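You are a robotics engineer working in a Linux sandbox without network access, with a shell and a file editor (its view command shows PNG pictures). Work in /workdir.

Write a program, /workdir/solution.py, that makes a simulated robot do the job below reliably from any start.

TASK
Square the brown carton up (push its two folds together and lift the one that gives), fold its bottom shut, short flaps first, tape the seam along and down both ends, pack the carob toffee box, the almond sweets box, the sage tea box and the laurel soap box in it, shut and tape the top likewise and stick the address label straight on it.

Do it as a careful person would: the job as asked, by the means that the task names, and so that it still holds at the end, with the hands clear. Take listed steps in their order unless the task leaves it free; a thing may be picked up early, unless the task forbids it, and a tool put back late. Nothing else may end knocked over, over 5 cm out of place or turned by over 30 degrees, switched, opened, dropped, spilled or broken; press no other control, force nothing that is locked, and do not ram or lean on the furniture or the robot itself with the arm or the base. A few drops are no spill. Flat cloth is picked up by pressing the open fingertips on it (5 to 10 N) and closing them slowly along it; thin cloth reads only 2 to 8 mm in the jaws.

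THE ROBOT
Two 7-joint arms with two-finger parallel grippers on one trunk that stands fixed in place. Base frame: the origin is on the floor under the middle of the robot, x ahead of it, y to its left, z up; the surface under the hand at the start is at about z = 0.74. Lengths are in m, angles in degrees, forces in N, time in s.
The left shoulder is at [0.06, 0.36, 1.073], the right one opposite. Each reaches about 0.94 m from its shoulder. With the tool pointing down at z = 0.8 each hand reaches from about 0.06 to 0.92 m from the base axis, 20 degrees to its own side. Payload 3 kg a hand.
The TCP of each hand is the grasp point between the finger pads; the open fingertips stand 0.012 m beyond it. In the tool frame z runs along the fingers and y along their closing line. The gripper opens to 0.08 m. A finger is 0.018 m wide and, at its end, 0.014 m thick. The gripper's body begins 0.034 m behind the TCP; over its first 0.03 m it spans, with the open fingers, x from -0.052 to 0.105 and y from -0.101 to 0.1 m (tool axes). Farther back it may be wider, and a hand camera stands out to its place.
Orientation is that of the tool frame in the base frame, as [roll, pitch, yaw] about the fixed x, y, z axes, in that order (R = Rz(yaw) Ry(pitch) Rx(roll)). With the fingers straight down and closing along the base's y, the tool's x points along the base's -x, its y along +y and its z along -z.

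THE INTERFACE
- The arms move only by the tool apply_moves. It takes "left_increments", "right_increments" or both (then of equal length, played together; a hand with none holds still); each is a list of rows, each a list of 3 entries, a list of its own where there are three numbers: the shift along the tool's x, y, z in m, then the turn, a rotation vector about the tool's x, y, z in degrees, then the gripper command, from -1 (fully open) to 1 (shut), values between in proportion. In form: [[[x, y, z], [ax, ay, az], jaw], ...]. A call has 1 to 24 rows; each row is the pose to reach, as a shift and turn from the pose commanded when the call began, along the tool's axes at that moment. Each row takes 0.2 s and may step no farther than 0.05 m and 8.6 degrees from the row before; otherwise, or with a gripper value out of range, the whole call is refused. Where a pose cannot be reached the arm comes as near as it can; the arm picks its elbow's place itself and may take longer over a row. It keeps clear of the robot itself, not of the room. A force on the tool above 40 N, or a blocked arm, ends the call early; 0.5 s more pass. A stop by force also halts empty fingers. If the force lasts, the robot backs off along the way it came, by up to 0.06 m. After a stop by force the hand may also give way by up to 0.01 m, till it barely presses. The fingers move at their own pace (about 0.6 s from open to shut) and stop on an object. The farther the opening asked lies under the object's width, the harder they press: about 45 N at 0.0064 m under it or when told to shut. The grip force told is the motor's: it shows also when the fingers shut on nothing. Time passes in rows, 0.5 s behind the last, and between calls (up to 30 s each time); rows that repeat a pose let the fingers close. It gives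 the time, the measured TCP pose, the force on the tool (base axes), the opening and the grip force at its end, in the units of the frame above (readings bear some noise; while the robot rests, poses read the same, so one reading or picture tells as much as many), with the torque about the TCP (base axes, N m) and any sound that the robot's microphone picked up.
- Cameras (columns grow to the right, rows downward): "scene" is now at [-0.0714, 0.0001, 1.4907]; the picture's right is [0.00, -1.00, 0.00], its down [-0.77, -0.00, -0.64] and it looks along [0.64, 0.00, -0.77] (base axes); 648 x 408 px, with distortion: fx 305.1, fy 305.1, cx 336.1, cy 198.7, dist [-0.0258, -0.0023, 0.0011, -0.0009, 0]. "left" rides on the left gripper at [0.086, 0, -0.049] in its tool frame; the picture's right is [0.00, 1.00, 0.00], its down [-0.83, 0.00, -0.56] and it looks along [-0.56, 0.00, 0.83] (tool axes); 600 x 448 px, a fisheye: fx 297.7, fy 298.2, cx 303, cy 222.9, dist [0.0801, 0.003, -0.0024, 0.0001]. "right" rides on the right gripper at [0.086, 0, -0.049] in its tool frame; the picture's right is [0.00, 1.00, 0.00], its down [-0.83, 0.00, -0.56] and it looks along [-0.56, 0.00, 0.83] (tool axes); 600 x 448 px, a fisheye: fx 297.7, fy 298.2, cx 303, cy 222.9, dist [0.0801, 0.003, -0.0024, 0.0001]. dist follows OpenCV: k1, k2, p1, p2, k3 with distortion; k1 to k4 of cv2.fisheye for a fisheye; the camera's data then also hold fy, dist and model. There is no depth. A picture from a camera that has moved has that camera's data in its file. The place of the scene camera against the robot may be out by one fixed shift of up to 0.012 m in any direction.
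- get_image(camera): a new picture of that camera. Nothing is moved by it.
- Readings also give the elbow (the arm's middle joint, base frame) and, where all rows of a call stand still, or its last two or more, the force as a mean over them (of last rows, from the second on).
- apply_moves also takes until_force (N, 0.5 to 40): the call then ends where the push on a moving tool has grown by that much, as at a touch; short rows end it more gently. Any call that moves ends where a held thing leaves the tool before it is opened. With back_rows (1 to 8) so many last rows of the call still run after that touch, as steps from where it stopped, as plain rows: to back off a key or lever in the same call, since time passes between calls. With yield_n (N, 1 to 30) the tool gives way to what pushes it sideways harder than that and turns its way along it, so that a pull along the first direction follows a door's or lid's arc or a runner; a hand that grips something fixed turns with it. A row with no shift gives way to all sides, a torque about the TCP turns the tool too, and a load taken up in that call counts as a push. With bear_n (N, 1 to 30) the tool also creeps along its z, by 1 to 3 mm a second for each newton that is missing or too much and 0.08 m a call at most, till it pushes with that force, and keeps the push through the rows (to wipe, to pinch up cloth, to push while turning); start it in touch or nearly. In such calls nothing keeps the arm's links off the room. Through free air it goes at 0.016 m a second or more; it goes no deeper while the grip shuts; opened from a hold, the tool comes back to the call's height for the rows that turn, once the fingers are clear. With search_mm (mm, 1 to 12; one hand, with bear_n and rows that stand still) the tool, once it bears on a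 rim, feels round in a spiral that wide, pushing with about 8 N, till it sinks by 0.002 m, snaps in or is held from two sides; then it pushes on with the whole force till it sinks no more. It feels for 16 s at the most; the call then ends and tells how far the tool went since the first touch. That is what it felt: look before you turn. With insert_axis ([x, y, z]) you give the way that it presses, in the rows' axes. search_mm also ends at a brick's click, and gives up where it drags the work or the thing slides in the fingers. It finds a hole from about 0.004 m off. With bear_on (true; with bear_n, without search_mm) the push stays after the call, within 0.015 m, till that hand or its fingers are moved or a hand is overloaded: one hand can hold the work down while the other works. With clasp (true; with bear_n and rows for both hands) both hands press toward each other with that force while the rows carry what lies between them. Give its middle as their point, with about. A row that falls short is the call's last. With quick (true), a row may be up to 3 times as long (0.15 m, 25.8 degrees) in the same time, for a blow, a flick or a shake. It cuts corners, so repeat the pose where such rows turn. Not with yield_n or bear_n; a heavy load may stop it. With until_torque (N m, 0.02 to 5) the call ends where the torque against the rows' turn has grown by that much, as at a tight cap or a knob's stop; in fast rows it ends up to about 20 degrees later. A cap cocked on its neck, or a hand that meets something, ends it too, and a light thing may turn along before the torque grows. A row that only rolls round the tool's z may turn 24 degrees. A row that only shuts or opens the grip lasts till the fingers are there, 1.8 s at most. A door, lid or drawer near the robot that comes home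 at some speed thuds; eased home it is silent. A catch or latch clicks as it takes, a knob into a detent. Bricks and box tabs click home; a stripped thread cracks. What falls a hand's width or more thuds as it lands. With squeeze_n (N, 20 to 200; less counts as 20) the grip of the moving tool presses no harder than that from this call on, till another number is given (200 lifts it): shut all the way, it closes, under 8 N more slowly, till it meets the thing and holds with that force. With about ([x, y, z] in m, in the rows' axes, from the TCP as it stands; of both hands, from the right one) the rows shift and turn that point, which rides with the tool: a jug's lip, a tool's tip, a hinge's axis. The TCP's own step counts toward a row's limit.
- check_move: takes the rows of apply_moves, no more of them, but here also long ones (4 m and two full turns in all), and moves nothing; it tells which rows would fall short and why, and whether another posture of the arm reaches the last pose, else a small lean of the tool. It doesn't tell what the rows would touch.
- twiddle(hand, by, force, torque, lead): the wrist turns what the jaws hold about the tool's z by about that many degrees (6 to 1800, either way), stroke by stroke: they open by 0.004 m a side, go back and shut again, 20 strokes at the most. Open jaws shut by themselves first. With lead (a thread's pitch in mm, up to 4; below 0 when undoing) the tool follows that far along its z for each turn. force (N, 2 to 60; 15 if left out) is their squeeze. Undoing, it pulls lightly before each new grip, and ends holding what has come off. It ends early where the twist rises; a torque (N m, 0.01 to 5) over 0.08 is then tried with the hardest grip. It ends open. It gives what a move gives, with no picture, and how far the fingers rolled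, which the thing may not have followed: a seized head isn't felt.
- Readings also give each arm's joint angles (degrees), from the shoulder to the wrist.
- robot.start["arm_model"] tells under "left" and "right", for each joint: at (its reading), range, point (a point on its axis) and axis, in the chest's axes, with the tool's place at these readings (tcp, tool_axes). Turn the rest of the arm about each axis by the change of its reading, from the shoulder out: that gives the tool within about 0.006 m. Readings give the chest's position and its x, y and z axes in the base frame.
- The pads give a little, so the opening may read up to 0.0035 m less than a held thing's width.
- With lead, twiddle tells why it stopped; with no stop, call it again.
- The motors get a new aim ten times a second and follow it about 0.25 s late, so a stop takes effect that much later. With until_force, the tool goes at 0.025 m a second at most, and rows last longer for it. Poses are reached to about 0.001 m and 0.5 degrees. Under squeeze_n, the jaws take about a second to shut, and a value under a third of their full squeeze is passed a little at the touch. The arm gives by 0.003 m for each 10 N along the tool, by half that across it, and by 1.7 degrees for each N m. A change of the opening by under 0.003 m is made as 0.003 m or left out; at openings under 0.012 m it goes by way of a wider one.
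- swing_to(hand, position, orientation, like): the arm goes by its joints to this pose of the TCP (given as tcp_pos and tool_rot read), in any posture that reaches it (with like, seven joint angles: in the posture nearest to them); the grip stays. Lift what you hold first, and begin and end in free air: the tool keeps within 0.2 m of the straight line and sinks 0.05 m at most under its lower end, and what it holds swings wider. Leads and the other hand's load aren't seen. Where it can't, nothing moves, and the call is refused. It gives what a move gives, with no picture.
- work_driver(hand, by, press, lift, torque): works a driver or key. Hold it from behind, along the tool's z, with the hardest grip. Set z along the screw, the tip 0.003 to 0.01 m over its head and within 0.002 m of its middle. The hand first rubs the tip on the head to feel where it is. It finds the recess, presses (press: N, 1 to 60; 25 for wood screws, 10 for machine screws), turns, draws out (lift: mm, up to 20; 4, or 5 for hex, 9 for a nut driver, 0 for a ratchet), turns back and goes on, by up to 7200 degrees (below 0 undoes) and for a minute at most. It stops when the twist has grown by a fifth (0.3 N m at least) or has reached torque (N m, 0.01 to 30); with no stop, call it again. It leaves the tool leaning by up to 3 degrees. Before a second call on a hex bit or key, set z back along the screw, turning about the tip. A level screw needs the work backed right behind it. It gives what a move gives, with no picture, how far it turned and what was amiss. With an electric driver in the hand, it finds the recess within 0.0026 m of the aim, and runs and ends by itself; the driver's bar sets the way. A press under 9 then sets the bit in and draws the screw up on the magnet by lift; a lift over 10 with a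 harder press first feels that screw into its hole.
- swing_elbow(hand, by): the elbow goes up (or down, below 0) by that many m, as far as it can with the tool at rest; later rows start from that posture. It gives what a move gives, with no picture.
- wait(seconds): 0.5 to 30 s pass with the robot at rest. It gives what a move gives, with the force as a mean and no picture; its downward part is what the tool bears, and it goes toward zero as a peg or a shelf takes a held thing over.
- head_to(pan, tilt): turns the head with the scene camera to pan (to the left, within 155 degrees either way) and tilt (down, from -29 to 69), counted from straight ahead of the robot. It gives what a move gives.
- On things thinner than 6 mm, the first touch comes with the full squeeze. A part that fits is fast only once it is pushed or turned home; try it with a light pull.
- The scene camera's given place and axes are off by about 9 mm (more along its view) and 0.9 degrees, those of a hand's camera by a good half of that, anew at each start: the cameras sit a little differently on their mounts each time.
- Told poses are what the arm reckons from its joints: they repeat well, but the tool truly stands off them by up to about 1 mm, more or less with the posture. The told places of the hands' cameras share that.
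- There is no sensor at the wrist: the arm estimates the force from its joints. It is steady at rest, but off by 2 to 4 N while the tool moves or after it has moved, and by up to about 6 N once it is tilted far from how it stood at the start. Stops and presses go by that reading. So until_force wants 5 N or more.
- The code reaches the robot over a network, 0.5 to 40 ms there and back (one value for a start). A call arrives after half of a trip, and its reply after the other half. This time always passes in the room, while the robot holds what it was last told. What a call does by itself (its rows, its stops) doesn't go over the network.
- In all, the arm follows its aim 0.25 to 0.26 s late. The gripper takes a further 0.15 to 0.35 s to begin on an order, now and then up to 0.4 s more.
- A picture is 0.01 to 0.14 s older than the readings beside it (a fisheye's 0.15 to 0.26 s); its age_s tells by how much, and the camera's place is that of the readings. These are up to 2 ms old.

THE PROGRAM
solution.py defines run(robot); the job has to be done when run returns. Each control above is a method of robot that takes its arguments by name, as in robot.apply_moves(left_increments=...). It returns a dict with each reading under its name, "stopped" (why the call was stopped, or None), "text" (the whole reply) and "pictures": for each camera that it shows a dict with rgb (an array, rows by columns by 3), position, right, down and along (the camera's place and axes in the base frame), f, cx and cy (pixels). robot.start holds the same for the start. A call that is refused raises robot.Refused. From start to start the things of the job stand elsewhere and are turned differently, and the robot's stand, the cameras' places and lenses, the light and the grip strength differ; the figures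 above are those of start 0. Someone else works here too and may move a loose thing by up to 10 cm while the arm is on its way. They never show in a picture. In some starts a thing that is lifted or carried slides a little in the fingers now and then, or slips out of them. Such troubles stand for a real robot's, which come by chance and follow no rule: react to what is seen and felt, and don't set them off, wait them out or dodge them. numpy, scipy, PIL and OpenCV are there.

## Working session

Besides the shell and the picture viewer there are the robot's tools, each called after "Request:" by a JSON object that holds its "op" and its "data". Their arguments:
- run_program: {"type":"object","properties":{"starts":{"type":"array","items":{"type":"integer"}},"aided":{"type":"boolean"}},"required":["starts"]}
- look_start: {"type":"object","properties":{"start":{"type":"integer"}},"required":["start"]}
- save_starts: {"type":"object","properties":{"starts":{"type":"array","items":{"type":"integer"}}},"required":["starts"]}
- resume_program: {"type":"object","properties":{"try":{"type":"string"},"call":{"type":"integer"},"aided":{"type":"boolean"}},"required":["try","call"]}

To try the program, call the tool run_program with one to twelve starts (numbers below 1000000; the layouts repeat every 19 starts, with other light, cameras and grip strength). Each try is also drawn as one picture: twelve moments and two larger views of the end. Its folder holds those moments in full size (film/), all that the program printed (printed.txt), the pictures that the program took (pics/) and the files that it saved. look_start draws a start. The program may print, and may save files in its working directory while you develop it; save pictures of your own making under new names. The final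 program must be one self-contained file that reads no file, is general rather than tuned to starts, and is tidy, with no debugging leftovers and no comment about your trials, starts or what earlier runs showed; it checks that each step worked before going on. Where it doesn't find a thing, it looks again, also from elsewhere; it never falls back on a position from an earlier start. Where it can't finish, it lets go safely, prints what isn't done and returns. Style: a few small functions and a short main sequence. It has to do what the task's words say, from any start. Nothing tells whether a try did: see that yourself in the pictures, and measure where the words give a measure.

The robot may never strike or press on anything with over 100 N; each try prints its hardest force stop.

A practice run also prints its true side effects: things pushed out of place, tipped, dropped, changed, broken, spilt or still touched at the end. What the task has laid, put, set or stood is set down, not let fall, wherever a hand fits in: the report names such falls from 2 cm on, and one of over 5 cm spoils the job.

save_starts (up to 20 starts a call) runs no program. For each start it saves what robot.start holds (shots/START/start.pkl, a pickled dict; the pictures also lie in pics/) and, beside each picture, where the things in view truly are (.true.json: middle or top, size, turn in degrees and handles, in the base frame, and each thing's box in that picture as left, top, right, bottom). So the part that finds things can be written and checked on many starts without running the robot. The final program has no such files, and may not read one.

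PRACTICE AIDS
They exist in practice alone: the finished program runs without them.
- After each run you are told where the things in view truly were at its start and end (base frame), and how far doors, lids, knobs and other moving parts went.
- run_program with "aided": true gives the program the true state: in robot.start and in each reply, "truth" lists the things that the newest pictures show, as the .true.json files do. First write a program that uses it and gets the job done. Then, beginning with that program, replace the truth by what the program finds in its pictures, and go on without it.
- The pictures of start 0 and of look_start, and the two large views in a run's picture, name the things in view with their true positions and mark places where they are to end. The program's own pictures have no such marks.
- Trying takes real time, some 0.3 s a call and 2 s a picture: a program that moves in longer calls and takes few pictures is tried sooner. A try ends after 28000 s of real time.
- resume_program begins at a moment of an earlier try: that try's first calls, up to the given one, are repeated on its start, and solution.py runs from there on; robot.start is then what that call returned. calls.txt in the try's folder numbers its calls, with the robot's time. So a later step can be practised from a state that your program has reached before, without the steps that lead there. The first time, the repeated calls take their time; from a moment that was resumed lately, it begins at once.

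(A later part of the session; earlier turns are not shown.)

Request:
{"op": "run_program", "data": {"starts": [74,75,76,77,78,79,80,81,82,83,84,85]}}

```text
start 74: the program ran to its end; ended at 1085 s after 679 calls; force stops 0; side effects: none; picture: runs/097_start74/film.png
truly, at the start (base frame, m): brown carton middle [0.445, -0.275, 0.742], turned -10.0 degrees; carob toffee box middle [0.316, -0.119, 0.756], turned -73.0 degrees; brown carton inside top [0.439, -0.314, 0.818], turned -10.0 degrees; almond sweets box middle [0.314, 0.08, 0.758], turned -41.0 degrees; sage tea box middle [0.409, -0.029, 0.76], turned -81.0 degrees; laurel soap box middle [0.425, 0.098, 0.755], turned 120.0 degrees; address label middle [0.558, -0.043, 0.815], turned -103.0 degrees; brown carton left bottom flap middle [0.407, -0.35, 0.748], turned to 0.0 degrees (shut 90.0, open 0.0); brown carton front bottom flap middle [0.431, -0.358, 0.742], turned to 0.0 degrees (shut 90.0, open 0.0); label feeder middle [0.583, -0.049, 0.777], turned -103.0 degrees; brown carton back bottom flap middle [0.579, -0.383, 0.751], turned to 0.0 degrees (shut 90.0, open 0.0); brown carton left wall middle [0.421, -0.271, 0.748], turned to 2.0 degrees (shut 90.0, open 0.0); red tape gun middle [0.512, -0.633, 0.769], turned 11.0 degrees; brown carton back wall middle [0.593, -0.301, 0.751], turned to 178.0 degrees (shut 90.0, open 0.0); brown carton left top flap middle [0.434, -0.192, 0.748], turned to 0.0 degrees (shut 90.0, open 0.0); brown carton front top flap middle [0.46, -0.193, 0.742], turned to 0.0 degrees (shut 90.0, open 0.0)
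truly, at the end (base frame, m): brown carton middle [0.385, -0.219, 0.787], turned 42.0 degrees; address label middle [0.47, -0.298, 0.835], turned 132.0 degrees; brown carton back top flap middle [0.468, -0.3, 0.833], turned to 90.2 degrees (shut 90.0, open 0.0); brown carton left top flap middle [0.391, -0.316, 0.829], turned to 89.9 degrees (shut 90.0, open 0.0); red tape gun middle [0.516, -0.633, 0.769], turned 13.0 degrees; brown carton back wall middle [0.494, -0.328, 0.787], turned to 92.5 degrees (shut 90.0, open 0.0); brown carton left wall middle [0.364, -0.342, 0.787], turned to 87.5 degrees (shut 90.0, open 0.0); brown carton front top flap middle [0.411, -0.247, 0.833], turned to 90.2 degrees (shut 90.0, open 0.0); brown carton right top flap middle [0.488, -0.232, 0.829], turned to 89.9 degrees (shut 90.0, open 0.0)
truly, parts that move: brown carton left bottom flap turns from 90 (shut) to 0 (open) degrees: 0 at the start, -0.1 to 107.8 on the way, 89.7 at the end; brown carton front bottom flap turns from 90 (shut) to 0 (open) degrees: 0 at the start, -45.1 to 90.1 on the way, 90 at the end; brown carton back bottom flap turns from 90 (shut) to 0 (open) degrees: 0 at the start, -45.1 to 90.1 on the way, 90 at the end; brown carton left wall turns from 90 (shut) to 0 (open) degrees: 2 at the start, 2 to 133.9 on the way, 87.5 at the end; brown carton back wall turns from 90 (shut) to 0 (open) degrees: 178 at the start, 46.1 to 178 on the way, 92.5 at the end; brown carton left top flap turns from 90 (shut) to 0 (open) degrees: 0 at the start, 0 to 93.1 on the way, 89.9 at the end; brown carton front top flap turns from 90 (shut) to 0 (open) degrees: 0 at the start, -69.2 to 90.2 on the way, 90.2 at the end; brown carton back top flap turns from 90 (shut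) to 0 (open) degrees: 0 at the start, -73.7 to 90.3 on the way, 90.2 at the end
the laurel soap box is not in the hand

start 75: the program ran to its end; ended at 1108 s after 698 calls; force stops 0; side effects: none; picture: runs/097_start75/film.png
truly, at the start (base frame, m): brown carton middle [0.532, -0.261, 0.742], turned -42.0 degrees; carob toffee box middle [0.454, -0.063, 0.756], turned -156.0 degrees; brown carton inside top [0.506, -0.29, 0.818], turned -42.0 degrees; almond sweets box middle [0.413, 0.045, 0.758], turned 173.0 degrees; sage tea box middle [0.566, -0.042, 0.76], turned -150.0 degrees; laurel soap box middle [0.522, 0.07, 0.755], turned -30.0 degrees; address label middle [0.695, 0.067, 0.815], turned -116.0 degrees; brown carton left bottom flap middle [0.46, -0.303, 0.748], turned to 0.0 degrees (shut 90.0, open 0.0); brown carton front bottom flap middle [0.476, -0.323, 0.742], turned to 0.0 degrees (shut 90.0, open 0.0); brown carton left wall middle [0.514, -0.244, 0.748], turned to 2.0 degrees (shut 90.0, open 0.0); brown carton back bottom flap middle [0.587, -0.424, 0.751], turned to 0.0 degrees (shut 90.0, open 0.0); label feeder middle [0.718, 0.055, 0.777], turned -116.0 degrees; brown carton back wall middle [0.643, -0.362, 0.751], turned to 178.0 degrees (shut 90.0, open 0.0); brown carton left top flap middle [0.568, -0.185, 0.748], turned to 0.0 degrees (shut 90.0, open 0.0); brown carton front top flap middle [0.589, -0.199, 0.742], turned to 0.0 degrees (shut 90.0, open 0.0); red tape gun middle [0.55, -0.567, 0.769], turned 8.0 degrees
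truly, at the end (base frame, m): brown carton middle [0.414, -0.086, 0.787], turned 36.0 degrees; address label middle [0.482, -0.18, 0.835], turned 126.0 degrees; red tape gun middle [0.554, -0.567, 0.769], turned 9.0 degrees
truly, parts that move: brown carton left bottom flap turns from 90 (shut) to 0 (open) degrees: 0 at the start, 0 to 106.7 on the way, 89.7 at the end; brown carton front bottom flap turns from 90 (shut) to 0 (open) degrees: 0 at the start, -44.7 to 90.3 on the way, 90.1 at the end; brown carton left wall turns from 90 (shut) to 0 (open) degrees: 2 at the start, 2 to 134.1 on the way, 87.5 at the end; brown carton back bottom flap turns from 90 (shut) to 0 (open) degrees: 0 at the start, -44.8 to 90.3 on the way, 90 at the end; brown carton back wall turns from 90 (shut) to 0 (open) degrees: 178 at the start, 45.9 to 178 on the way, 92.5 at the end; brown carton left top flap turns from 90 (shut) to 0 (open) degrees: 0 at the start, 0 to 91.2 on the way, 90 at the end; brown carton front top flap turns from 90 (shut) to 0 (open) degrees: 0 at the start, -62.9 to 90.3 on the way, 90.3 at the end; brown carton back top flap turns from 90 (shut) to 0 (open) degrees: 0 at the start, -67.1 to 90.3 on the way, 90.3 at the end
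a move was stopped (stopped in row 5 (left hand): the held thing left the tool; the commanded pose is now the measured one)
a move was stopped (stopped in row 4 (left hand): the held thing left the tool; the commanded pose is now the measured one)

start 76: the program ran to its end; ended at 1020 s after 646 calls; force stops 0; side effects: none; picture: runs/097_start76/film.png
truly, at the start (base frame, m): brown carton middle [0.557, -0.233, 0.742], turned -113.0 degrees; carob toffee box middle [0.452, -0.058, 0.756], turned -88.0 degrees; brown carton inside top [0.52, -0.218, 0.818], turned -113.0 degrees; almond sweets box middle [0.396, 0.173, 0.758], turned 113.0 degrees; sage tea box middle [0.393, 0.041, 0.76], turned 93.0 degrees; laurel soap box middle [0.5, 0.209, 0.755], turned 101.0 degrees; address label middle [0.648, 0.0, 0.815], turned -116.0 degrees; label feeder middle [0.671, -0.011, 0.777], turned -116.0 degrees; brown carton back wall middle [0.498, -0.371, 0.751], turned to 178.0 degrees (shut 90.0, open 0.0); brown carton back top flap middle [0.576, -0.404, 0.751], turned to 0.0 degrees (shut 90.0, open 0.0); brown carton back bottom flap middle [0.421, -0.339, 0.751], turned to 0.0 degrees (shut 90.0, open 0.0); brown carton front top flap middle [0.634, -0.266, 0.742], turned to 0.0 degrees (shut 90.0, open 0.0); brown carton left wall middle [0.566, -0.21, 0.748], turned to 2.0 degrees (shut 90.0, open 0.0); brown carton left top flap middle [0.64, -0.241, 0.748], turned to 0.0 degrees (shut 90.0, open 0.0); brown carton front bottom flap middle [0.479, -0.201, 0.742], turned to 0.0 degrees (shut 90.0, open 0.0); brown carton left bottom flap middle [0.493, -0.179, 0.748], turned to 0.0 degrees (shut 90.0, open 0.0)
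truly, at the end (base frame, m): brown carton middle [0.409, -0.16, 0.787], turned 37.0 degrees; address label middle [0.48, -0.249, 0.835], turned 127.0 degrees; red tape gun middle [0.549, -0.637, 0.769], turned -7.0 degrees; brown carton back top flap middle [0.484, -0.248, 0.833], turned to 90.3 degrees (shut 90.0, open 0.0); brown carton left top flap middle [0.406, -0.256, 0.829], turned to 90.0 degrees (shut 90.0, open 0.0); brown carton back wall middle [0.507, -0.279, 0.787], turned to 92.5 degrees (shut 90.0, open 0.0); brown carton left wall middle [0.377, -0.281, 0.787], turned to 87.5 degrees (shut 90.0, open 0.0); brown carton front top flap middle [0.432, -0.19, 0.833], turned to 90.2 degrees (shut 90.0, open 0.0)
truly, parts that move: brown carton back wall turns from 90 (shut) to 0 (open) degrees: 178 at the start, 46 to 178 on the way, 92.5 at the end; brown carton back top flap turns from 90 (shut) to 0 (open) degrees: 0 at the start, -67.6 to 90.3 on the way, 90.3 at the end; brown carton back bottom flap turns from 90 (shut) to 0 (open) degrees: 0 at the start, -44.8 to 90.3 on the way, 90 at the end; brown carton front top flap turns from 90 (shut) to 0 (open) degrees: 0 at the start, -60.6 to 90.3 on the way, 90.2 at the end; brown carton left wall turns from 90 (shut) to 0 (open) degrees: 2 at the start, 2 to 134 on the way, 87.5 at the end; brown carton left top flap turns from 90 (shut) to 0 (open) degrees: 0 at the start, 0 to 92 on the way, 90 at the end; brown carton front bottom flap turns from 90 (shut) to 0 (open) degrees: 0 at the start, -45 to 90.3 on the way, 90 at the end; brown carton left bottom flap turns from 90 (shut) to 0 (open) degrees: 0 at the start, -0.2 to 107.5 on the way, 89.7 at the end
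the sage tea box is not in the hand

start 77: the program ran to its end; ended at 1071 s after 680 calls; force stops 0; side effects: none; picture: runs/097_start77/film.png
truly, at the start (base frame, m): brown carton middle [0.614, -0.239, 0.742], turned -81.0 degrees; carob toffee box middle [0.423, -0.016, 0.756], turned -120.0 degrees; brown carton inside top [0.575, -0.245, 0.818], turned -81.0 degrees; almond sweets box middle [0.442, 0.165, 0.758], turned -138.0 degrees; sage tea box middle [0.55, -0.044, 0.76], turned -77.0 degrees; laurel soap box middle [0.436, -0.267, 0.755], turned -50.0 degrees; address label middle [0.669, -0.047, 0.815], turned -91.0 degrees; label feeder middle [0.695, -0.048, 0.777], turned -91.0 degrees; brown carton back bottom flap middle [0.555, -0.4, 0.751], turned to 0.0 degrees (shut 90.0, open 0.0); brown carton back wall middle [0.638, -0.387, 0.751], turned to 178.0 degrees (shut 90.0, open 0.0); brown carton front bottom flap middle [0.531, -0.252, 0.742], turned to 0.0 degrees (shut 90.0, open 0.0); brown carton left bottom flap middle [0.531, -0.227, 0.748], turned to 0.0 degrees (shut 90.0, open 0.0); brown carton left wall middle [0.61, -0.214, 0.748], turned to 2.0 degrees (shut 90.0, open 0.0); red tape gun middle [0.573, -0.595, 0.769], turned -10.0 degrees; brown carton back top flap middle [0.721, -0.373, 0.751], turned to 0.0 degrees (shut 90.0, open 0.0); brown carton left top flap middle [0.689, -0.201, 0.748], turned to 0.0 degrees (shut 90.0, open 0.0)
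truly, at the end (base frame, m): brown carton middle [0.408, -0.198, 0.787], turned 37.0 degrees; address label middle [0.478, -0.29, 0.835], turned 127.0 degrees; brown carton back top flap middle [0.483, -0.286, 0.833], turned to 90.3 degrees (shut 90.0, open 0.0); brown carton left top flap middle [0.405, -0.294, 0.829], turned to 89.9 degrees (shut 90.0, open 0.0); red tape gun middle [0.575, -0.596, 0.769], turned -9.0 degrees; brown carton back wall middle [0.506, -0.316, 0.787], turned to 92.5 degrees (shut 90.0, open 0.0); brown carton left wall middle [0.376, -0.319, 0.787], turned to 87.5 degrees (shut 90.0, open 0.0); brown carton front top flap middle [0.431, -0.228, 0.833], turned to 90.2 degrees (shut 90.0, open 0.0); brown carton right top flap middle [0.509, -0.22, 0.829], turned to 90.0 degrees (shut 90.0, open 0.0)
truly, parts that move: brown carton back bottom flap turns from 90 (shut) to 0 (open) degrees: 0 at the start, -44.9 to 90.3 on the way, 90 at the end; brown carton back wall turns from 90 (shut) to 0 (open) degrees: 178 at the start, 46.1 to 178 on the way, 92.5 at the end; brown carton front bottom flap turns from 90 (shut) to 0 (open) degrees: 0 at the start, -44.8 to 90.3 on the way, 90 at the end; brown carton left bottom flap turns from 90 (shut) to 0 (open) degrees: 0 at the start, 0 to 105.6 on the way, 89.7 at the end; brown carton left wall turns from 90 (shut) to 0 (open) degrees: 2 at the start, 2 to 133.9 on the way, 87.5 at the end; brown carton back top flap turns from 90 (shut) to 0 (open) degrees: 0 at the start, -67.4 to 90.3 on the way, 90.3 at the end; brown carton left top flap turns from 90 (shut) to 0 (open) degrees: 0 at the start, 0 to 92.4 on the way, 89.9 at the end; brown carton front top flap turns from 90 (shut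) to 0 (open) degrees: 0 at the start, -54.2 to 90.3 on the way, 90.2 at the end

start 78: the program ran to its end; ended at 1042 s after 656 calls; force stops 0; side effects: none; picture: runs/097_start78/film.png
truly, at the start (base frame, m): brown carton middle [0.405, -0.175, 0.742], turned -90.0 degrees; carob toffee box middle [0.333, -0.025, 0.756], turned -179.0 degrees; brown carton inside top [0.365, -0.175, 0.818], turned -90.0 degrees; almond sweets box middle [0.368, 0.108, 0.758], turned 166.0 degrees; sage tea box middle [0.503, -0.034, 0.76], turned -175.0 degrees; laurel soap box middle [0.39, 0.211, 0.755], turned 57.0 degrees; address label middle [0.535, 0.08, 0.815], turned -90.0 degrees; label feeder middle [0.561, 0.08, 0.777], turned -90.0 degrees; brown carton back top flap middle [0.489, -0.325, 0.751], turned to 0.0 degrees (shut 90.0, open 0.0); brown carton front top flap middle [0.489, -0.175, 0.742], turned to 0.0 degrees (shut 90.0, open 0.0); brown carton left top flap middle [0.485, -0.15, 0.748], turned to 0.0 degrees (shut 90.0, open 0.0); brown carton back wall middle [0.405, -0.325, 0.751], turned to 178.0 degrees (shut 90.0, open 0.0); leaflet middle [0.809, -0.25, 0.873], turned -90.0 degrees; brown carton left wall middle [0.405, -0.15, 0.748], turned to 2.0 degrees (shut 90.0, open 0.0); brown carton back bottom flap middle [0.321, -0.325, 0.751], turned to 0.0 degrees (shut 90.0, open 0.0); red tape gun middle [0.444, -0.556, 0.769], turned 10.0 degrees
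truly, at the end (base frame, m): brown carton middle [0.371, -0.127, 0.787], turned 45.0 degrees; address label middle [0.457, -0.203, 0.835], turned 135.0 degrees; red tape gun middle [0.447, -0.553, 0.769], turned 11.0 degrees; brown carton back top flap middle [0.456, -0.205, 0.833], turned to 90.2 degrees (shut 90.0, open 0.0); brown carton left top flap middle [0.381, -0.224, 0.829], turned to 89.9 degrees (shut 90.0, open 0.0); brown carton back wall middle [0.483, -0.232, 0.787], turned to 92.4 degrees (shut 90.0, open 0.0)
truly, parts that move: brown carton back top flap turns from 90 (shut) to 0 (open) degrees: 0 at the start, -67 to 90.2 on the way, 90.2 at the end; brown carton front top flap turns from 90 (shut) to 0 (open) degrees: 0 at the start, -63.9 to 90.2 on the way, 90.2 at the end; brown carton left top flap turns from 90 (shut) to 0 (open) degrees: 0 at the start, 0 to 91.9 on the way, 89.9 at the end; brown carton back wall turns from 90 (shut) to 0 (open) degrees: 178 at the start, 46.2 to 178 on the way, 92.4 at the end; brown carton left wall turns from 90 (shut) to 0 (open) degrees: 2 at the start, 2 to 133.8 on the way, 87.6 at the end; brown carton back bottom flap turns from 90 (shut) to 0 (open) degrees: 0 at the start, -45.4 to 90.3 on the way, 90 at the end; brown carton front bottom flap turns from 90 (shut) to 0 (open) degrees: 0 at the start, -44.8 to 90.3 on the way, 90 at the end; brown carton left bottom flap turns from 90 (shut) to 0 (open) degrees: 0 at the start, -0.1 to 106.3 on the way, 89.7 at the end

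start 79: the program ran to its end; ended at 1116 s after 677 calls; force stops 0; side effects: none; picture: runs/097_start79/film.png
truly, at the start (base frame, m): brown carton middle [0.405, -0.175, 0.742], turned -90.0 degrees; carob toffee box middle [0.282, -0.033, 0.756], turned -5.0 degrees; brown carton inside top [0.365, -0.175, 0.818], turned -90.0 degrees; almond sweets box middle [0.29, 0.152, 0.758], turned -76.0 degrees; sage tea box middle [0.442, 0.012, 0.76], turned -52.0 degrees; laurel soap box middle [0.468, 0.212, 0.755], turned -92.0 degrees; address label middle [0.535, 0.08, 0.815], turned -90.0 degrees; label feeder middle [0.561, 0.08, 0.777], turned -90.0 degrees; brown carton back top flap middle [0.489, -0.325, 0.751], turned to 0.0 degrees (shut 90.0, open 0.0); brown carton back wall middle [0.405, -0.325, 0.751], turned to 178.0 degrees (shut 90.0, open 0.0); red tape gun middle [0.444, -0.556, 0.769], turned 10.0 degrees; leaflet middle [0.809, -0.25, 0.873], turned -90.0 degrees; brown carton front top flap middle [0.489, -0.175, 0.742], turned to 0.0 degrees (shut 90.0, open 0.0); brown carton left top flap middle [0.485, -0.15, 0.748], turned to 0.0 degrees (shut 90.0, open 0.0); brown carton back bottom flap middle [0.321, -0.325, 0.751], turned to 0.0 degrees (shut 90.0, open 0.0); brown carton left wall middle [0.405, -0.15, 0.748], turned to 2.0 degrees (shut 90.0, open 0.0)
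truly, at the end (base frame, m): brown carton middle [0.416, -0.145, 0.787], turned 36.0 degrees; address label middle [0.487, -0.236, 0.835], turned 126.0 degrees; red tape gun middle [0.448, -0.556, 0.769], turned 11.0 degrees; brown carton back top flap middle [0.49, -0.234, 0.833], turned to 90.3 degrees (shut 90.0, open 0.0); brown carton left top flap middle [0.412, -0.241, 0.829], turned to 89.9 degrees (shut 90.0, open 0.0); brown carton back wall middle [0.513, -0.265, 0.787], turned to 92.5 degrees (shut 90.0, open 0.0); brown carton left wall middle [0.383, -0.265, 0.787], turned to 87.5 degrees (shut 90.0, open 0.0)
truly, parts that move: brown carton back top flap turns from 90 (shut) to 0 (open) degrees: 0 at the start, -65.6 to 90.3 on the way, 90.3 at the end; brown carton back wall turns from 90 (shut) to 0 (open) degrees: 178 at the start, 46.2 to 178 on the way, 92.5 at the end; brown carton front top flap turns from 90 (shut) to 0 (open) degrees: 0 at the start, -64.3 to 90.3 on the way, 90.2 at the end; brown carton left top flap turns from 90 (shut) to 0 (open) degrees: 0 at the start, 0 to 90.2 on the way, 89.9 at the end; brown carton back bottom flap turns from 90 (shut) to 0 (open) degrees: 0 at the start, -45.4 to 90.3 on the way, 90 at the end; brown carton left wall turns from 90 (shut) to 0 (open) degrees: 2 at the start, 2 to 133.8 on the way, 87.5 at the end; brown carton front bottom flap turns from 90 (shut) to 0 (open) degrees: 0 at the start, -44.6 to 90.3 on the way, 90 at the end; brown carton left bottom flap turns from 90 (shut) to 0 (open) degrees: 0 at the start, -0.1 to 106.5 on the way, 89.7 at the end

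start 80: the program ran to its end; ended at 1151 s after 718 calls; force stops 0; side effects: none; picture: runs/097_start80/film.png
truly, at the start (base frame, m): brown carton middle [0.405, -0.125, 0.742], turned -90.0 degrees; carob toffee box middle [0.296, 0.278, 0.756], turned 166.0 degrees; brown carton inside top [0.365, -0.125, 0.818], turned -90.0 degrees; almond sweets box middle [0.301, 0.123, 0.758], turned -172.0 degrees; sage tea box middle [0.426, 0.055, 0.76], turned -107.0 degrees; laurel soap box middle [0.419, 0.171, 0.755], turned 22.0 degrees; address label middle [0.535, 0.13, 0.815], turned -90.0 degrees; label feeder middle [0.561, 0.13, 0.777], turned -90.0 degrees; brown carton back top flap middle [0.489, -0.275, 0.751], turned to 0.0 degrees (shut 90.0, open 0.0); brown carton back wall middle [0.405, -0.275, 0.751], turned to 178.0 degrees (shut 90.0, open 0.0); brown carton front top flap middle [0.489, -0.125, 0.742], turned to 0.0 degrees (shut 90.0, open 0.0); brown carton left top flap middle [0.485, -0.1, 0.748], turned to 0.0 degrees (shut 90.0, open 0.0); brown carton left wall middle [0.405, -0.1, 0.748], turned to 2.0 degrees (shut 90.0, open 0.0); brown carton back bottom flap middle [0.321, -0.275, 0.751], turned to 0.0 degrees (shut 90.0, open 0.0); brown carton front bottom flap middle [0.321, -0.125, 0.742], turned to 0.0 degrees (shut 90.0, open 0.0); brown carton left bottom flap middle [0.325, -0.1, 0.748], turned to 0.0 degrees (shut 90.0, open 0.0)
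truly, at the end (base frame, m): brown carton middle [0.422, -0.083, 0.787], turned 36.0 degrees; address label middle [0.496, -0.169, 0.835], turned 128.0 degrees; red tape gun middle [0.449, -0.504, 0.769], turned 11.0 degrees
truly, parts that move: brown carton back top flap turns from 90 (shut) to 0 (open) degrees: 0 at the start, -70.2 to 90.3 on the way, 90.3 at the end; brown carton back wall turns from 90 (shut) to 0 (open) degrees: 178 at the start, 46.5 to 178 on the way, 92.5 at the end; brown carton front top flap turns from 90 (shut) to 0 (open) degrees: 0 at the start, -65.8 to 90.3 on the way, 90.3 at the end; brown carton left top flap turns from 90 (shut) to 0 (open) degrees: 0 at the start, 0 to 91.9 on the way, 89.9 at the end; brown carton left wall turns from 90 (shut) to 0 (open) degrees: 2 at the start, 2 to 133.5 on the way, 87.5 at the end; brown carton back bottom flap turns from 90 (shut) to 0 (open) degrees: 0 at the start, -45 to 90.3 on the way, 90 at the end; brown carton front bottom flap turns from 90 (shut) to 0 (open) degrees: 0 at the start, -45.1 to 90.3 on the way, 90 at the end; brown carton left bottom flap turns from 90 (shut) to 0 (open) degrees: 0 at the start, -0.2 to 107.9 on the way, 89.7 at the end
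the hands do not get to the carton

start 81: the program ran to its end; ended at 1064 s after 676 calls; force stops 0; side effects: none; picture: runs/097_start81/film.png
truly, at the start (base frame, m): brown carton middle [0.362, -0.209, 0.742], turned -68.0 degrees; carob toffee box middle [0.306, 0.054, 0.756], turned 44.0 degrees; brown carton inside top [0.326, -0.223, 0.818], turned -68.0 degrees; almond sweets box middle [0.49, 0.23, 0.758], turned 71.0 degrees; sage tea box middle [0.429, -0.015, 0.76], turned 95.0 degrees; laurel soap box middle [0.456, 0.093, 0.755], turned 122.0 degrees; address label middle [0.593, 0.069, 0.815], turned -79.0 degrees; label feeder middle [0.619, 0.074, 0.777], turned -79.0 degrees; brown carton back top flap middle [0.496, -0.316, 0.751], turned to 0.0 degrees (shut 90.0, open 0.0); brown carton back wall middle [0.419, -0.348, 0.751], turned to 178.0 degrees (shut 90.0, open 0.0); brown carton right top flap middle [0.502, -0.341, 0.744], turned to -0.0 degrees (shut 90.0, open 0.0); brown carton back bottom flap middle [0.341, -0.379, 0.751], turned to 0.0 degrees (shut 90.0, open 0.0); red tape gun middle [0.459, -0.529, 0.769], turned 6.0 degrees; brown carton front top flap middle [0.44, -0.177, 0.742], turned to 0.0 degrees (shut 90.0, open 0.0); brown carton left top flap middle [0.427, -0.155, 0.748], turned to 0.0 degrees (shut 90.0, open 0.0); brown carton left wall middle [0.353, -0.185, 0.748], turned to 2.0 degrees (shut 90.0, open 0.0)
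truly, at the end (base frame, m): brown carton middle [0.364, -0.116, 0.787], turned 47.0 degrees; address label middle [0.451, -0.191, 0.835], turned 137.0 degrees; red tape gun middle [0.463, -0.529, 0.769], turned 7.0 degrees; brown carton left top flap middle [0.378, -0.212, 0.829], turned to 89.9 degrees (shut 90.0, open 0.0); brown carton back top flap middle [0.453, -0.19, 0.833], turned to 90.2 degrees (shut 90.0, open 0.0)
truly, parts that move: brown carton back top flap turns from 90 (shut) to 0 (open) degrees: 0 at the start, -66.3 to 90.2 on the way, 90.2 at the end; brown carton back wall turns from 90 (shut) to 0 (open) degrees: 178 at the start, 45.8 to 178 on the way, 92.5 at the end; brown carton right top flap turns from 90 (shut) to 0 (open) degrees: -0 at the start, -0 to 90 on the way, 89.9 at the end; brown carton back bottom flap turns from 90 (shut) to 0 (open) degrees: 0 at the start, -45.6 to 90.3 on the way, 90 at the end; brown carton front top flap turns from 90 (shut) to 0 (open) degrees: 0 at the start, -63.5 to 90.3 on the way, 90.2 at the end; brown carton left top flap turns from 90 (shut) to 0 (open) degrees: 0 at the start, 0 to 92.1 on the way, 89.9 at the end; brown carton left wall turns from 90 (shut) to 0 (open) degrees: 2 at the start, 2 to 134.2 on the way, 87.5 at the end; brown carton front bottom flap turns from 90 (shut) to 0 (open) degrees: 0 at the start, -45.5 to 90.3 on the way, 90 at the end

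start 82: the program ran to its end; ended at 1139 s after 728 calls; force stops 0; side effects: pp label is still touched; picture: runs/097_start82/film.png
truly, at the start (base frame, m): brown carton middle [0.59, -0.213, 0.742], turned -79.0 degrees; carob toffee box middle [0.449, 0.021, 0.756], turned -71.0 degrees; brown carton inside top [0.551, -0.221, 0.818], turned -79.0 degrees; almond sweets box middle [0.53, 0.2, 0.758], turned -133.0 degrees; sage tea box middle [0.613, -0.043, 0.76], turned 147.0 degrees; laurel soap box middle [0.554, 0.068, 0.755], turned -16.0 degrees; address label middle [0.75, -0.031, 0.815], turned -81.0 degrees; brown carton back bottom flap middle [0.536, -0.376, 0.751], turned to 0.0 degrees (shut 90.0, open 0.0); brown carton front bottom flap middle [0.507, -0.229, 0.742], turned to 0.0 degrees (shut 90.0, open 0.0); brown carton left bottom flap middle [0.506, -0.204, 0.748], turned to 0.0 degrees (shut 90.0, open 0.0); brown carton back wall middle [0.618, -0.361, 0.751], turned to 178.0 degrees (shut 90.0, open 0.0); brown carton left wall middle [0.585, -0.189, 0.748], turned to 2.0 degrees (shut 90.0, open 0.0); label feeder middle [0.775, -0.027, 0.777], turned -81.0 degrees; brown carton back top flap middle [0.7, -0.345, 0.751], turned to 0.0 degrees (shut 90.0, open 0.0); brown carton left top flap middle [0.663, -0.174, 0.748], turned to 0.0 degrees (shut 90.0, open 0.0); brown carton front top flap middle [0.672, -0.198, 0.742], turned to 0.0 degrees (shut 90.0, open 0.0)
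truly, at the end (base frame, m): brown carton middle [0.477, -0.158, 0.787], turned 23.0 degrees; address label middle [0.47, 0.399, 1.324], turned 112.0 degrees
truly, parts that move: brown carton back bottom flap turns from 90 (shut) to 0 (open) degrees: 0 at the start, -45.1 to 90.3 on the way, 90 at the end; brown carton front bottom flap turns from 90 (shut) to 0 (open) degrees: 0 at the start, -44.9 to 90.3 on the way, 90 at the end; brown carton left bottom flap turns from 90 (shut) to 0 (open) degrees: 0 at the start, 0 to 107.3 on the way, 89.7 at the end; brown carton back wall turns from 90 (shut) to 0 (open) degrees: 178 at the start, 46.2 to 178 on the way, 92.4 at the end; brown carton left wall turns from 90 (shut) to 0 (open) degrees: 2 at the start, 2 to 133.8 on the way, 87.6 at the end; brown carton back top flap turns from 90 (shut) to 0 (open) degrees: 0 at the start, -68.3 to 90.3 on the way, 90.3 at the end; brown carton left top flap turns from 90 (shut) to 0 (open) degrees: 0 at the start, 0 to 90.9 on the way, 90 at the end; brown carton front top flap turns from 90 (shut) to 0 (open) degrees: 0 at the start, -72.2 to 90.3 on the way, 90.3 at the end
the arms find no way to their next place
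the arms find no way to their next place
the arms find no way to their next place
the arms find no way to their next place
the arms find no way to their next place
the arms find no way to their next place
the arms find no way to their next place
Not done: stick label, inspect label

start 83: the program ran to its end; ended at 1109 s after 697 calls; force stops 0; side effects: none; picture: runs/097_start83/film.png
truly, at the start (base frame, m): carob toffee box middle [0.38, 0.117, 0.756], turned -91.0 degrees; brown carton inside top [0.588, -0.158, 0.818], turned 177.0 degrees; almond sweets box middle [0.371, 0.218, 0.758], turned -93.0 degrees; sage tea box middle [0.556, 0.21, 0.76], turned 173.0 degrees; laurel soap box middle [0.469, 0.004, 0.755], turned -49.0 degrees; address label middle [0.635, 0.08, 0.815], turned -90.0 degrees; brown carton back wall middle [0.436, -0.189, 0.751], turned to 178.0 degrees (shut 90.0, open 0.0); brown carton back top flap middle [0.432, -0.273, 0.751], turned to 0.0 degrees (shut 90.0, open 0.0); brown carton back bottom flap middle [0.441, -0.106, 0.751], turned to 0.0 degrees (shut 90.0, open 0.0); brown carton left wall middle [0.611, -0.199, 0.748], turned to 2.0 degrees (shut 90.0, open 0.0); brown carton front top flap middle [0.582, -0.281, 0.742], turned to 0.0 degrees (shut 90.0, open 0.0); brown carton left top flap middle [0.607, -0.278, 0.748], turned to 0.0 degrees (shut 90.0, open 0.0); brown carton right bottom flap middle [0.416, -0.108, 0.744], turned to -0.0 degrees (shut 90.0, open 0.0); brown carton front bottom flap middle [0.591, -0.114, 0.742], turned to 0.0 degrees (shut 90.0, open 0.0); brown carton left bottom flap middle [0.615, -0.119, 0.748], turned to 0.0 degrees (shut 90.0, open 0.0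); label feeder middle [0.661, 0.08, 0.777], turned -90.0 degrees
truly, at the end (base frame, m): brown carton middle [0.407, -0.086, 0.787], turned 41.0 degrees; address label middle [0.483, -0.178, 0.835], turned 131.0 degrees; red tape gun middle [0.548, -0.553, 0.769], turned 11.0 degrees
truly, parts that move: brown carton back wall turns from 90 (shut) to 0 (open) degrees: 178 at the start, 45.9 to 178 on the way, 92.4 at the end; brown carton back top flap turns from 90 (shut) to 0 (open) degrees: 0 at the start, -68.5 to 90.3 on the way, 90.2 at the end; brown carton back bottom flap turns from 90 (shut) to 0 (open) degrees: 0 at the start, -45.2 to 90.2 on the way, 90 at the end; brown carton left wall turns from 90 (shut) to 0 (open) degrees: 2 at the start, 2 to 134.1 on the way, 87.6 at the end; brown carton front top flap turns from 90 (shut) to 0 (open) degrees: 0 at the start, -64.8 to 90.2 on the way, 90.2 at the end; brown carton left top flap turns from 90 (shut) to 0 (open) degrees: 0 at the start, 0 to 90.4 on the way, 89.9 at the end; brown carton right bottom flap turns from 90 (shut) to 0 (open) degrees: -0 at the start, -0.2 to 108.3 on the way, 89.7 at the end; brown carton front bottom flap turns from 90 (shut) to 0 (open) degrees: 0 at the start, -44.4 to 90.2 on the way, 90 at the end
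a move was stopped (stopped in row 5 (left hand): the held thing left the tool; the commanded pose is now the measured one)
a move was stopped (stopped in row 7 (left hand): the held thing left the tool; the commanded pose is now the measured one)
a move was stopped (stopped in row 4 (left hand): the held thing left the tool; the commanded pose is now the measured one)

start 84: the program ran to its end; ended at 715 s after 519 calls; force stops 0; side effects: none; picture: runs/097_start84/film.png
truly, at the start (base frame, m): brown carton middle [0.485, -0.14, 0.742], turned -119.0 degrees; carob toffee box middle [0.36, 0.062, 0.756], turned -75.0 degrees; brown carton inside top [0.451, -0.121, 0.818], turned -119.0 degrees; almond sweets box middle [0.424, 0.171, 0.758], turned 0.0 degrees; sage tea box middle [0.429, 0.303, 0.76], turned -130.0 degrees; laurel soap box middle [0.499, 0.069, 0.755], turned -133.0 degrees; address label middle [0.605, 0.061, 0.815], turned -87.0 degrees; brown carton left top flap middle [0.567, -0.157, 0.748], turned to 0.0 degrees (shut 90.0, open 0.0); brown carton front top flap middle [0.558, -0.181, 0.742], turned to 0.0 degrees (shut 90.0, open 0.0); brown carton left wall middle [0.497, -0.118, 0.748], turned to 2.0 degrees (shut 90.0, open 0.0); brown carton back top flap middle [0.485, -0.312, 0.751], turned to 0.0 degrees (shut 90.0, open 0.0); brown carton back wall middle [0.412, -0.271, 0.751], turned to 178.0 degrees (shut 90.0, open 0.0); leaflet middle [0.81, -0.104, 0.873], turned -91.0 degrees; brown carton left bottom flap middle [0.428, -0.079, 0.748], turned to 0.0 degrees (shut 90.0, open 0.0); label feeder middle [0.631, 0.063, 0.777], turned -87.0 degrees; brown carton front bottom flap middle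 [0.412, -0.099, 0.742], turned to 0.0 degrees (shut 90.0, open 0.0)
truly, at the end (base frame, m): brown carton middle [0.396, -0.112, 0.861], turned -137.0 degrees; carob toffee box middle [0.562, 0.259, 0.756], turned 0.0 degrees; brown carton inside top [0.448, -0.168, 0.901], turned -137.0 degrees; almond sweets box middle [0.54, 0.38, 0.758], turned 0.0 degrees; sage tea box middle [0.429, 0.303, 0.76], turned -130.0 degrees; laurel soap box middle [0.693, 0.278, 0.755], turned 3.0 degrees; address label middle [0.605, 0.061, 0.815], turned -87.0 degrees; brown carton back bottom flap middle [0.476, -0.207, 0.932], turned to 49.4 degrees (shut 90.0, open 0.0); brown carton right bottom flap middle [0.4, -0.215, 0.904], turned to 88.6 degrees (shut 90.0, open 0.0); red tape gun middle [0.551, -0.608, 0.768], turned 24.0 degrees; brown carton back wall middle [0.496, -0.229, 0.861], turned to 92.3 degrees (shut 90.0, open 0.0); brown carton right wall middle [0.371, -0.24, 0.861], turned to 87.7 degrees (shut 90.0, open 0.0); brown carton front bottom flap middle [0.413, -0.131, 0.936], turned to 41.9 degrees (shut 90.0, open 0.0)
truly, parts that move: brown carton left top flap turns from 90 (shut) to 0 (open) degrees: 0 at the start, 0 to 0 on the way, -0 at the end; brown carton front top flap turns from 90 (shut) to 0 (open) degrees: 0 at the start, -2 to 1.7 on the way, 0.1 at the end; brown carton left wall turns from 90 (shut) to 0 (open) degrees: 2 at the start, 2 to 133.8 on the way, 87.7 at the end; brown carton back top flap turns from 90 (shut) to 0 (open) degrees: 0 at the start, 0 to 6.6 on the way, 1.8 at the end; brown carton back wall turns from 90 (shut) to 0 (open) degrees: 178 at the start, 46.2 to 178 on the way, 92.3 at the end; brown carton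 left bottom flap turns from 90 (shut) to 0 (open) degrees: 0 at the start, 0 to 107.7 on the way, 88.4 at the end; brown carton front bottom flap turns from 90 (shut) to 0 (open) degrees: 0 at the start, -45.1 to 90.3 on the way, 41.9 at the end; brown carton back bottom flap turns from 90 (shut) to 0 (open) degrees: 0 at the start, -45.2 to 90.3 on the way, 49.4 at the end
a move was stopped (stopped in row 24 (left hand): the held thing left the tool; the commanded pose is now the measured one)
a move was stopped (stopped in row 16 (right hand): the held thing left the tool; the commanded pose is now the measured one)
the tape gun is nowhere to be seen
the tape gun is nowhere to be seen
the tape gun is nowhere to be seen
the tape gun is nowhere to be seen
the tape gun is nowhere to be seen
the tape gun is nowhere to be seen
Not done: tape, return gun, turn over, splay, pack, recentre, fold short flaps, fold long flaps, tape, stow gun, stick label, inspect label

start 85: the program ran to its end; ended at 1222 s after 748 calls; force stops 0; side effects: none; picture: runs/097_start85/film.png
truly, at the start (base frame, m): brown carton middle [0.385, -0.112, 0.742], turned -72.0 degrees; carob toffee box middle [0.375, 0.104, 0.756], turned 130.0 degrees; brown carton inside top [0.348, -0.124, 0.818], turned -72.0 degrees; almond sweets box middle [0.346, 0.261, 0.758], turned -72.0 degrees; sage tea box middle [0.552, 0.095, 0.76], turned 80.0 degrees; laurel soap box middle [0.452, 0.247, 0.755], turned 108.0 degrees; address label middle [0.586, 0.231, 0.815], turned -101.0 degrees; leaflet middle [0.817, -0.207, 0.873], turned -88.0 degrees; label feeder middle [0.612, 0.226, 0.777], turned -101.0 degrees; brown carton back top flap middle [0.512, -0.227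, 0.751], turned to 0.0 degrees (shut 90.0, open 0.0); red tape gun middle [0.498, -0.414, 0.769], turned 27.0 degrees; brown carton back wall middle [0.433, -0.254, 0.751], turned to 178.0 degrees (shut 90.0, open 0.0); brown carton front top flap middle [0.465, -0.085, 0.742], turned to 0.0 degrees (shut 90.0, open 0.0); brown carton left top flap middle [0.453, -0.063, 0.748], turned to 0.0 degrees (shut 90.0, open 0.0); brown carton left wall middle [0.377, -0.088, 0.748], turned to 2.0 degrees (shut 90.0, open 0.0); brown carton back bottom flap middle [0.353, -0.28, 0.751], turned to 0.0 degrees (shut 90.0, open 0.0)
truly, at the end (base frame, m): brown carton middle [0.393, -0.046, 0.787], turned 45.0 degrees; address label middle [0.48, -0.122, 0.835], turned 134.0 degrees; red tape gun middle [0.501, -0.411, 0.769], turned 28.0 degrees
truly, parts that move: brown carton back top flap turns from 90 (shut) to 0 (open) degrees: 0 at the start, -66.4 to 90.3 on the way, 90.3 at the end; brown carton back wall turns from 90 (shut) to 0 (open) degrees: 178 at the start, 46.5 to 178 on the way, 92.5 at the end; brown carton front top flap turns from 90 (shut) to 0 (open) degrees: 0 at the start, -68.7 to 90.3 on the way, 90.3 at the end; brown carton left top flap turns from 90 (shut) to 0 (open) degrees: 0 at the start, 0 to 91.2 on the way, 89.9 at the end; brown carton left wall turns from 90 (shut) to 0 (open) degrees: 2 at the start, 2 to 133.5 on the way, 87.5 at the end; brown carton back bottom flap turns from 90 (shut) to 0 (open) degrees: 0 at the start, -44.7 to 90.3 on the way, 90 at the end; brown carton left bottom flap turns from 90 (shut) to 0 (open) degrees: 0 at the start, -0.1 to 108.5 on the way, 89.7 at the end; brown carton front bottom flap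 turns from 90 (shut) to 0 (open) degrees: 0 at the start, -45.4 to 90.3 on the way, 90.1 at the end
the carob toffee box is not in the hand
```

```bash
cd /workdir; cat tmp/sA.txt; ls runs/097_start84 runs/097_start84/pics | tail -30; tail -25 runs/097_start82/calls.txt | cut -c1-200
```

```text
38 ok t728 cpu37 n0 k5  
39 ok t834 cpu52 n0 k9 {'(slip)': 3} 
40 ok t737 cpu42 n0 k6  
41 ok t747 cpu41 n1 k5  
42 ok t754 cpu39 n1 k5  
43 ok t744 cpu40 n1 k5  
44 ok t793 cpu59 n0 k8 {'(slip)': 3} 
45 ok t784 cpu50 n1 k6 {'(slip)': 1} 
46 ok t733 cpu44 n0 k5  
47 ok t823 cpu49 n1 k6  
48 ok t724 cpu46 n0 k5  
49 ok t850 cpu54 n0 k9 {'(slip)': 3} 
50 ok t852 cpu47 n0 k11 {'(slip)': 6} 
51 ok t767 cpu39 n1 k6  
52 ok t821 cpu46 n2 k6 {'(slip)': 3} 
53 ok t887 cpu61 n2 k7 {'(slip)': 3} 
54 ok t854 cpu63 n1 k7 {'(slip)': 1} 
55 ok t868 cpu52 n2 k9 {'(slip)': 4} 
56 FAIL lay_out t41 cpu284 n0 k0 {'there is no room to drag the carton': 7} 
57 FAIL pack t728 cpu109 n1 k13 {'(slip)': 3, 'the arms find no way to their next place': 5} 
58 ok t791 cpu43 n0 k7  
59 ok t959 cpu53 n6 k6 {'(slip)': 1, 'the arms find no way to their next place': 1} 
60 ok t782 cpu40 n1 k6 {'(slip)': 1} 
61 ok t810 cpu38 n0 k8 {'(slip)': 4} 
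62 ok t775 cpu36 n0 k7 {'(slip)': 4} 
63 ok t791 cpu40 n0 k7 {'(slip)': 2} 
64 ok t963 cpu49 n5 k10 {'(slip)': 4, 'the arms find no way to their next place': 1} 
65 ok t776 cpu38 n1 k6 {'the arms find no way to their next place': 1} 
66 ok t839 cpu35 n3 k6  
67 ok t788 cpu36 n0 k6  
68 ok t784 cpu34 n1 k6 {'(slip)': 4} 
498_scene.json
498_scene.png
501_scene.json
501_scene.png
504_left.json
504_left.png
507_left.json
507_left.png
510_right.json
510_right.png
513_right.json
513_right.png
521_scene.json
521_scene.png
525_scene.json
525_scene.png
528_scene.json
528_scene.png
531_scene.json
531_scene.png
534_scene.json
534_scene.png
537_left.json
537_left.png
540_left.json
540_left.png
543_right.json
543_right.png
546_right.json
546_right.png
701 1113.3 s apply_moves
702 1114.5 s apply_moves
703 1115.4 s apply_moves
704 1116.7 s apply_moves
705 1117.6 s apply_moves
706 1118.8 s apply_moves
707 1119.8 s apply_moves
708 1120.9 s apply_moves
709 1122.2 s apply_moves
710 1123.2 s wait
711 1124.0 s apply_moves
712 1124.9 s apply_moves
713 1126.2 s apply_moves
714 1127.1 s apply_moves
715 1128.3 s apply_moves
716 1129.2 s apply_moves
717 1130.5 s apply_moves
718 1131.4 s apply_moves
719 1132.7 s apply_moves
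720 1133.6 s apply_moves
721 1134.7 s apply_moves
722 1136.0 s apply_moves
723 1137.1 s wait
724 1137.8 s apply_moves
725 1138.8 s apply_moves
```

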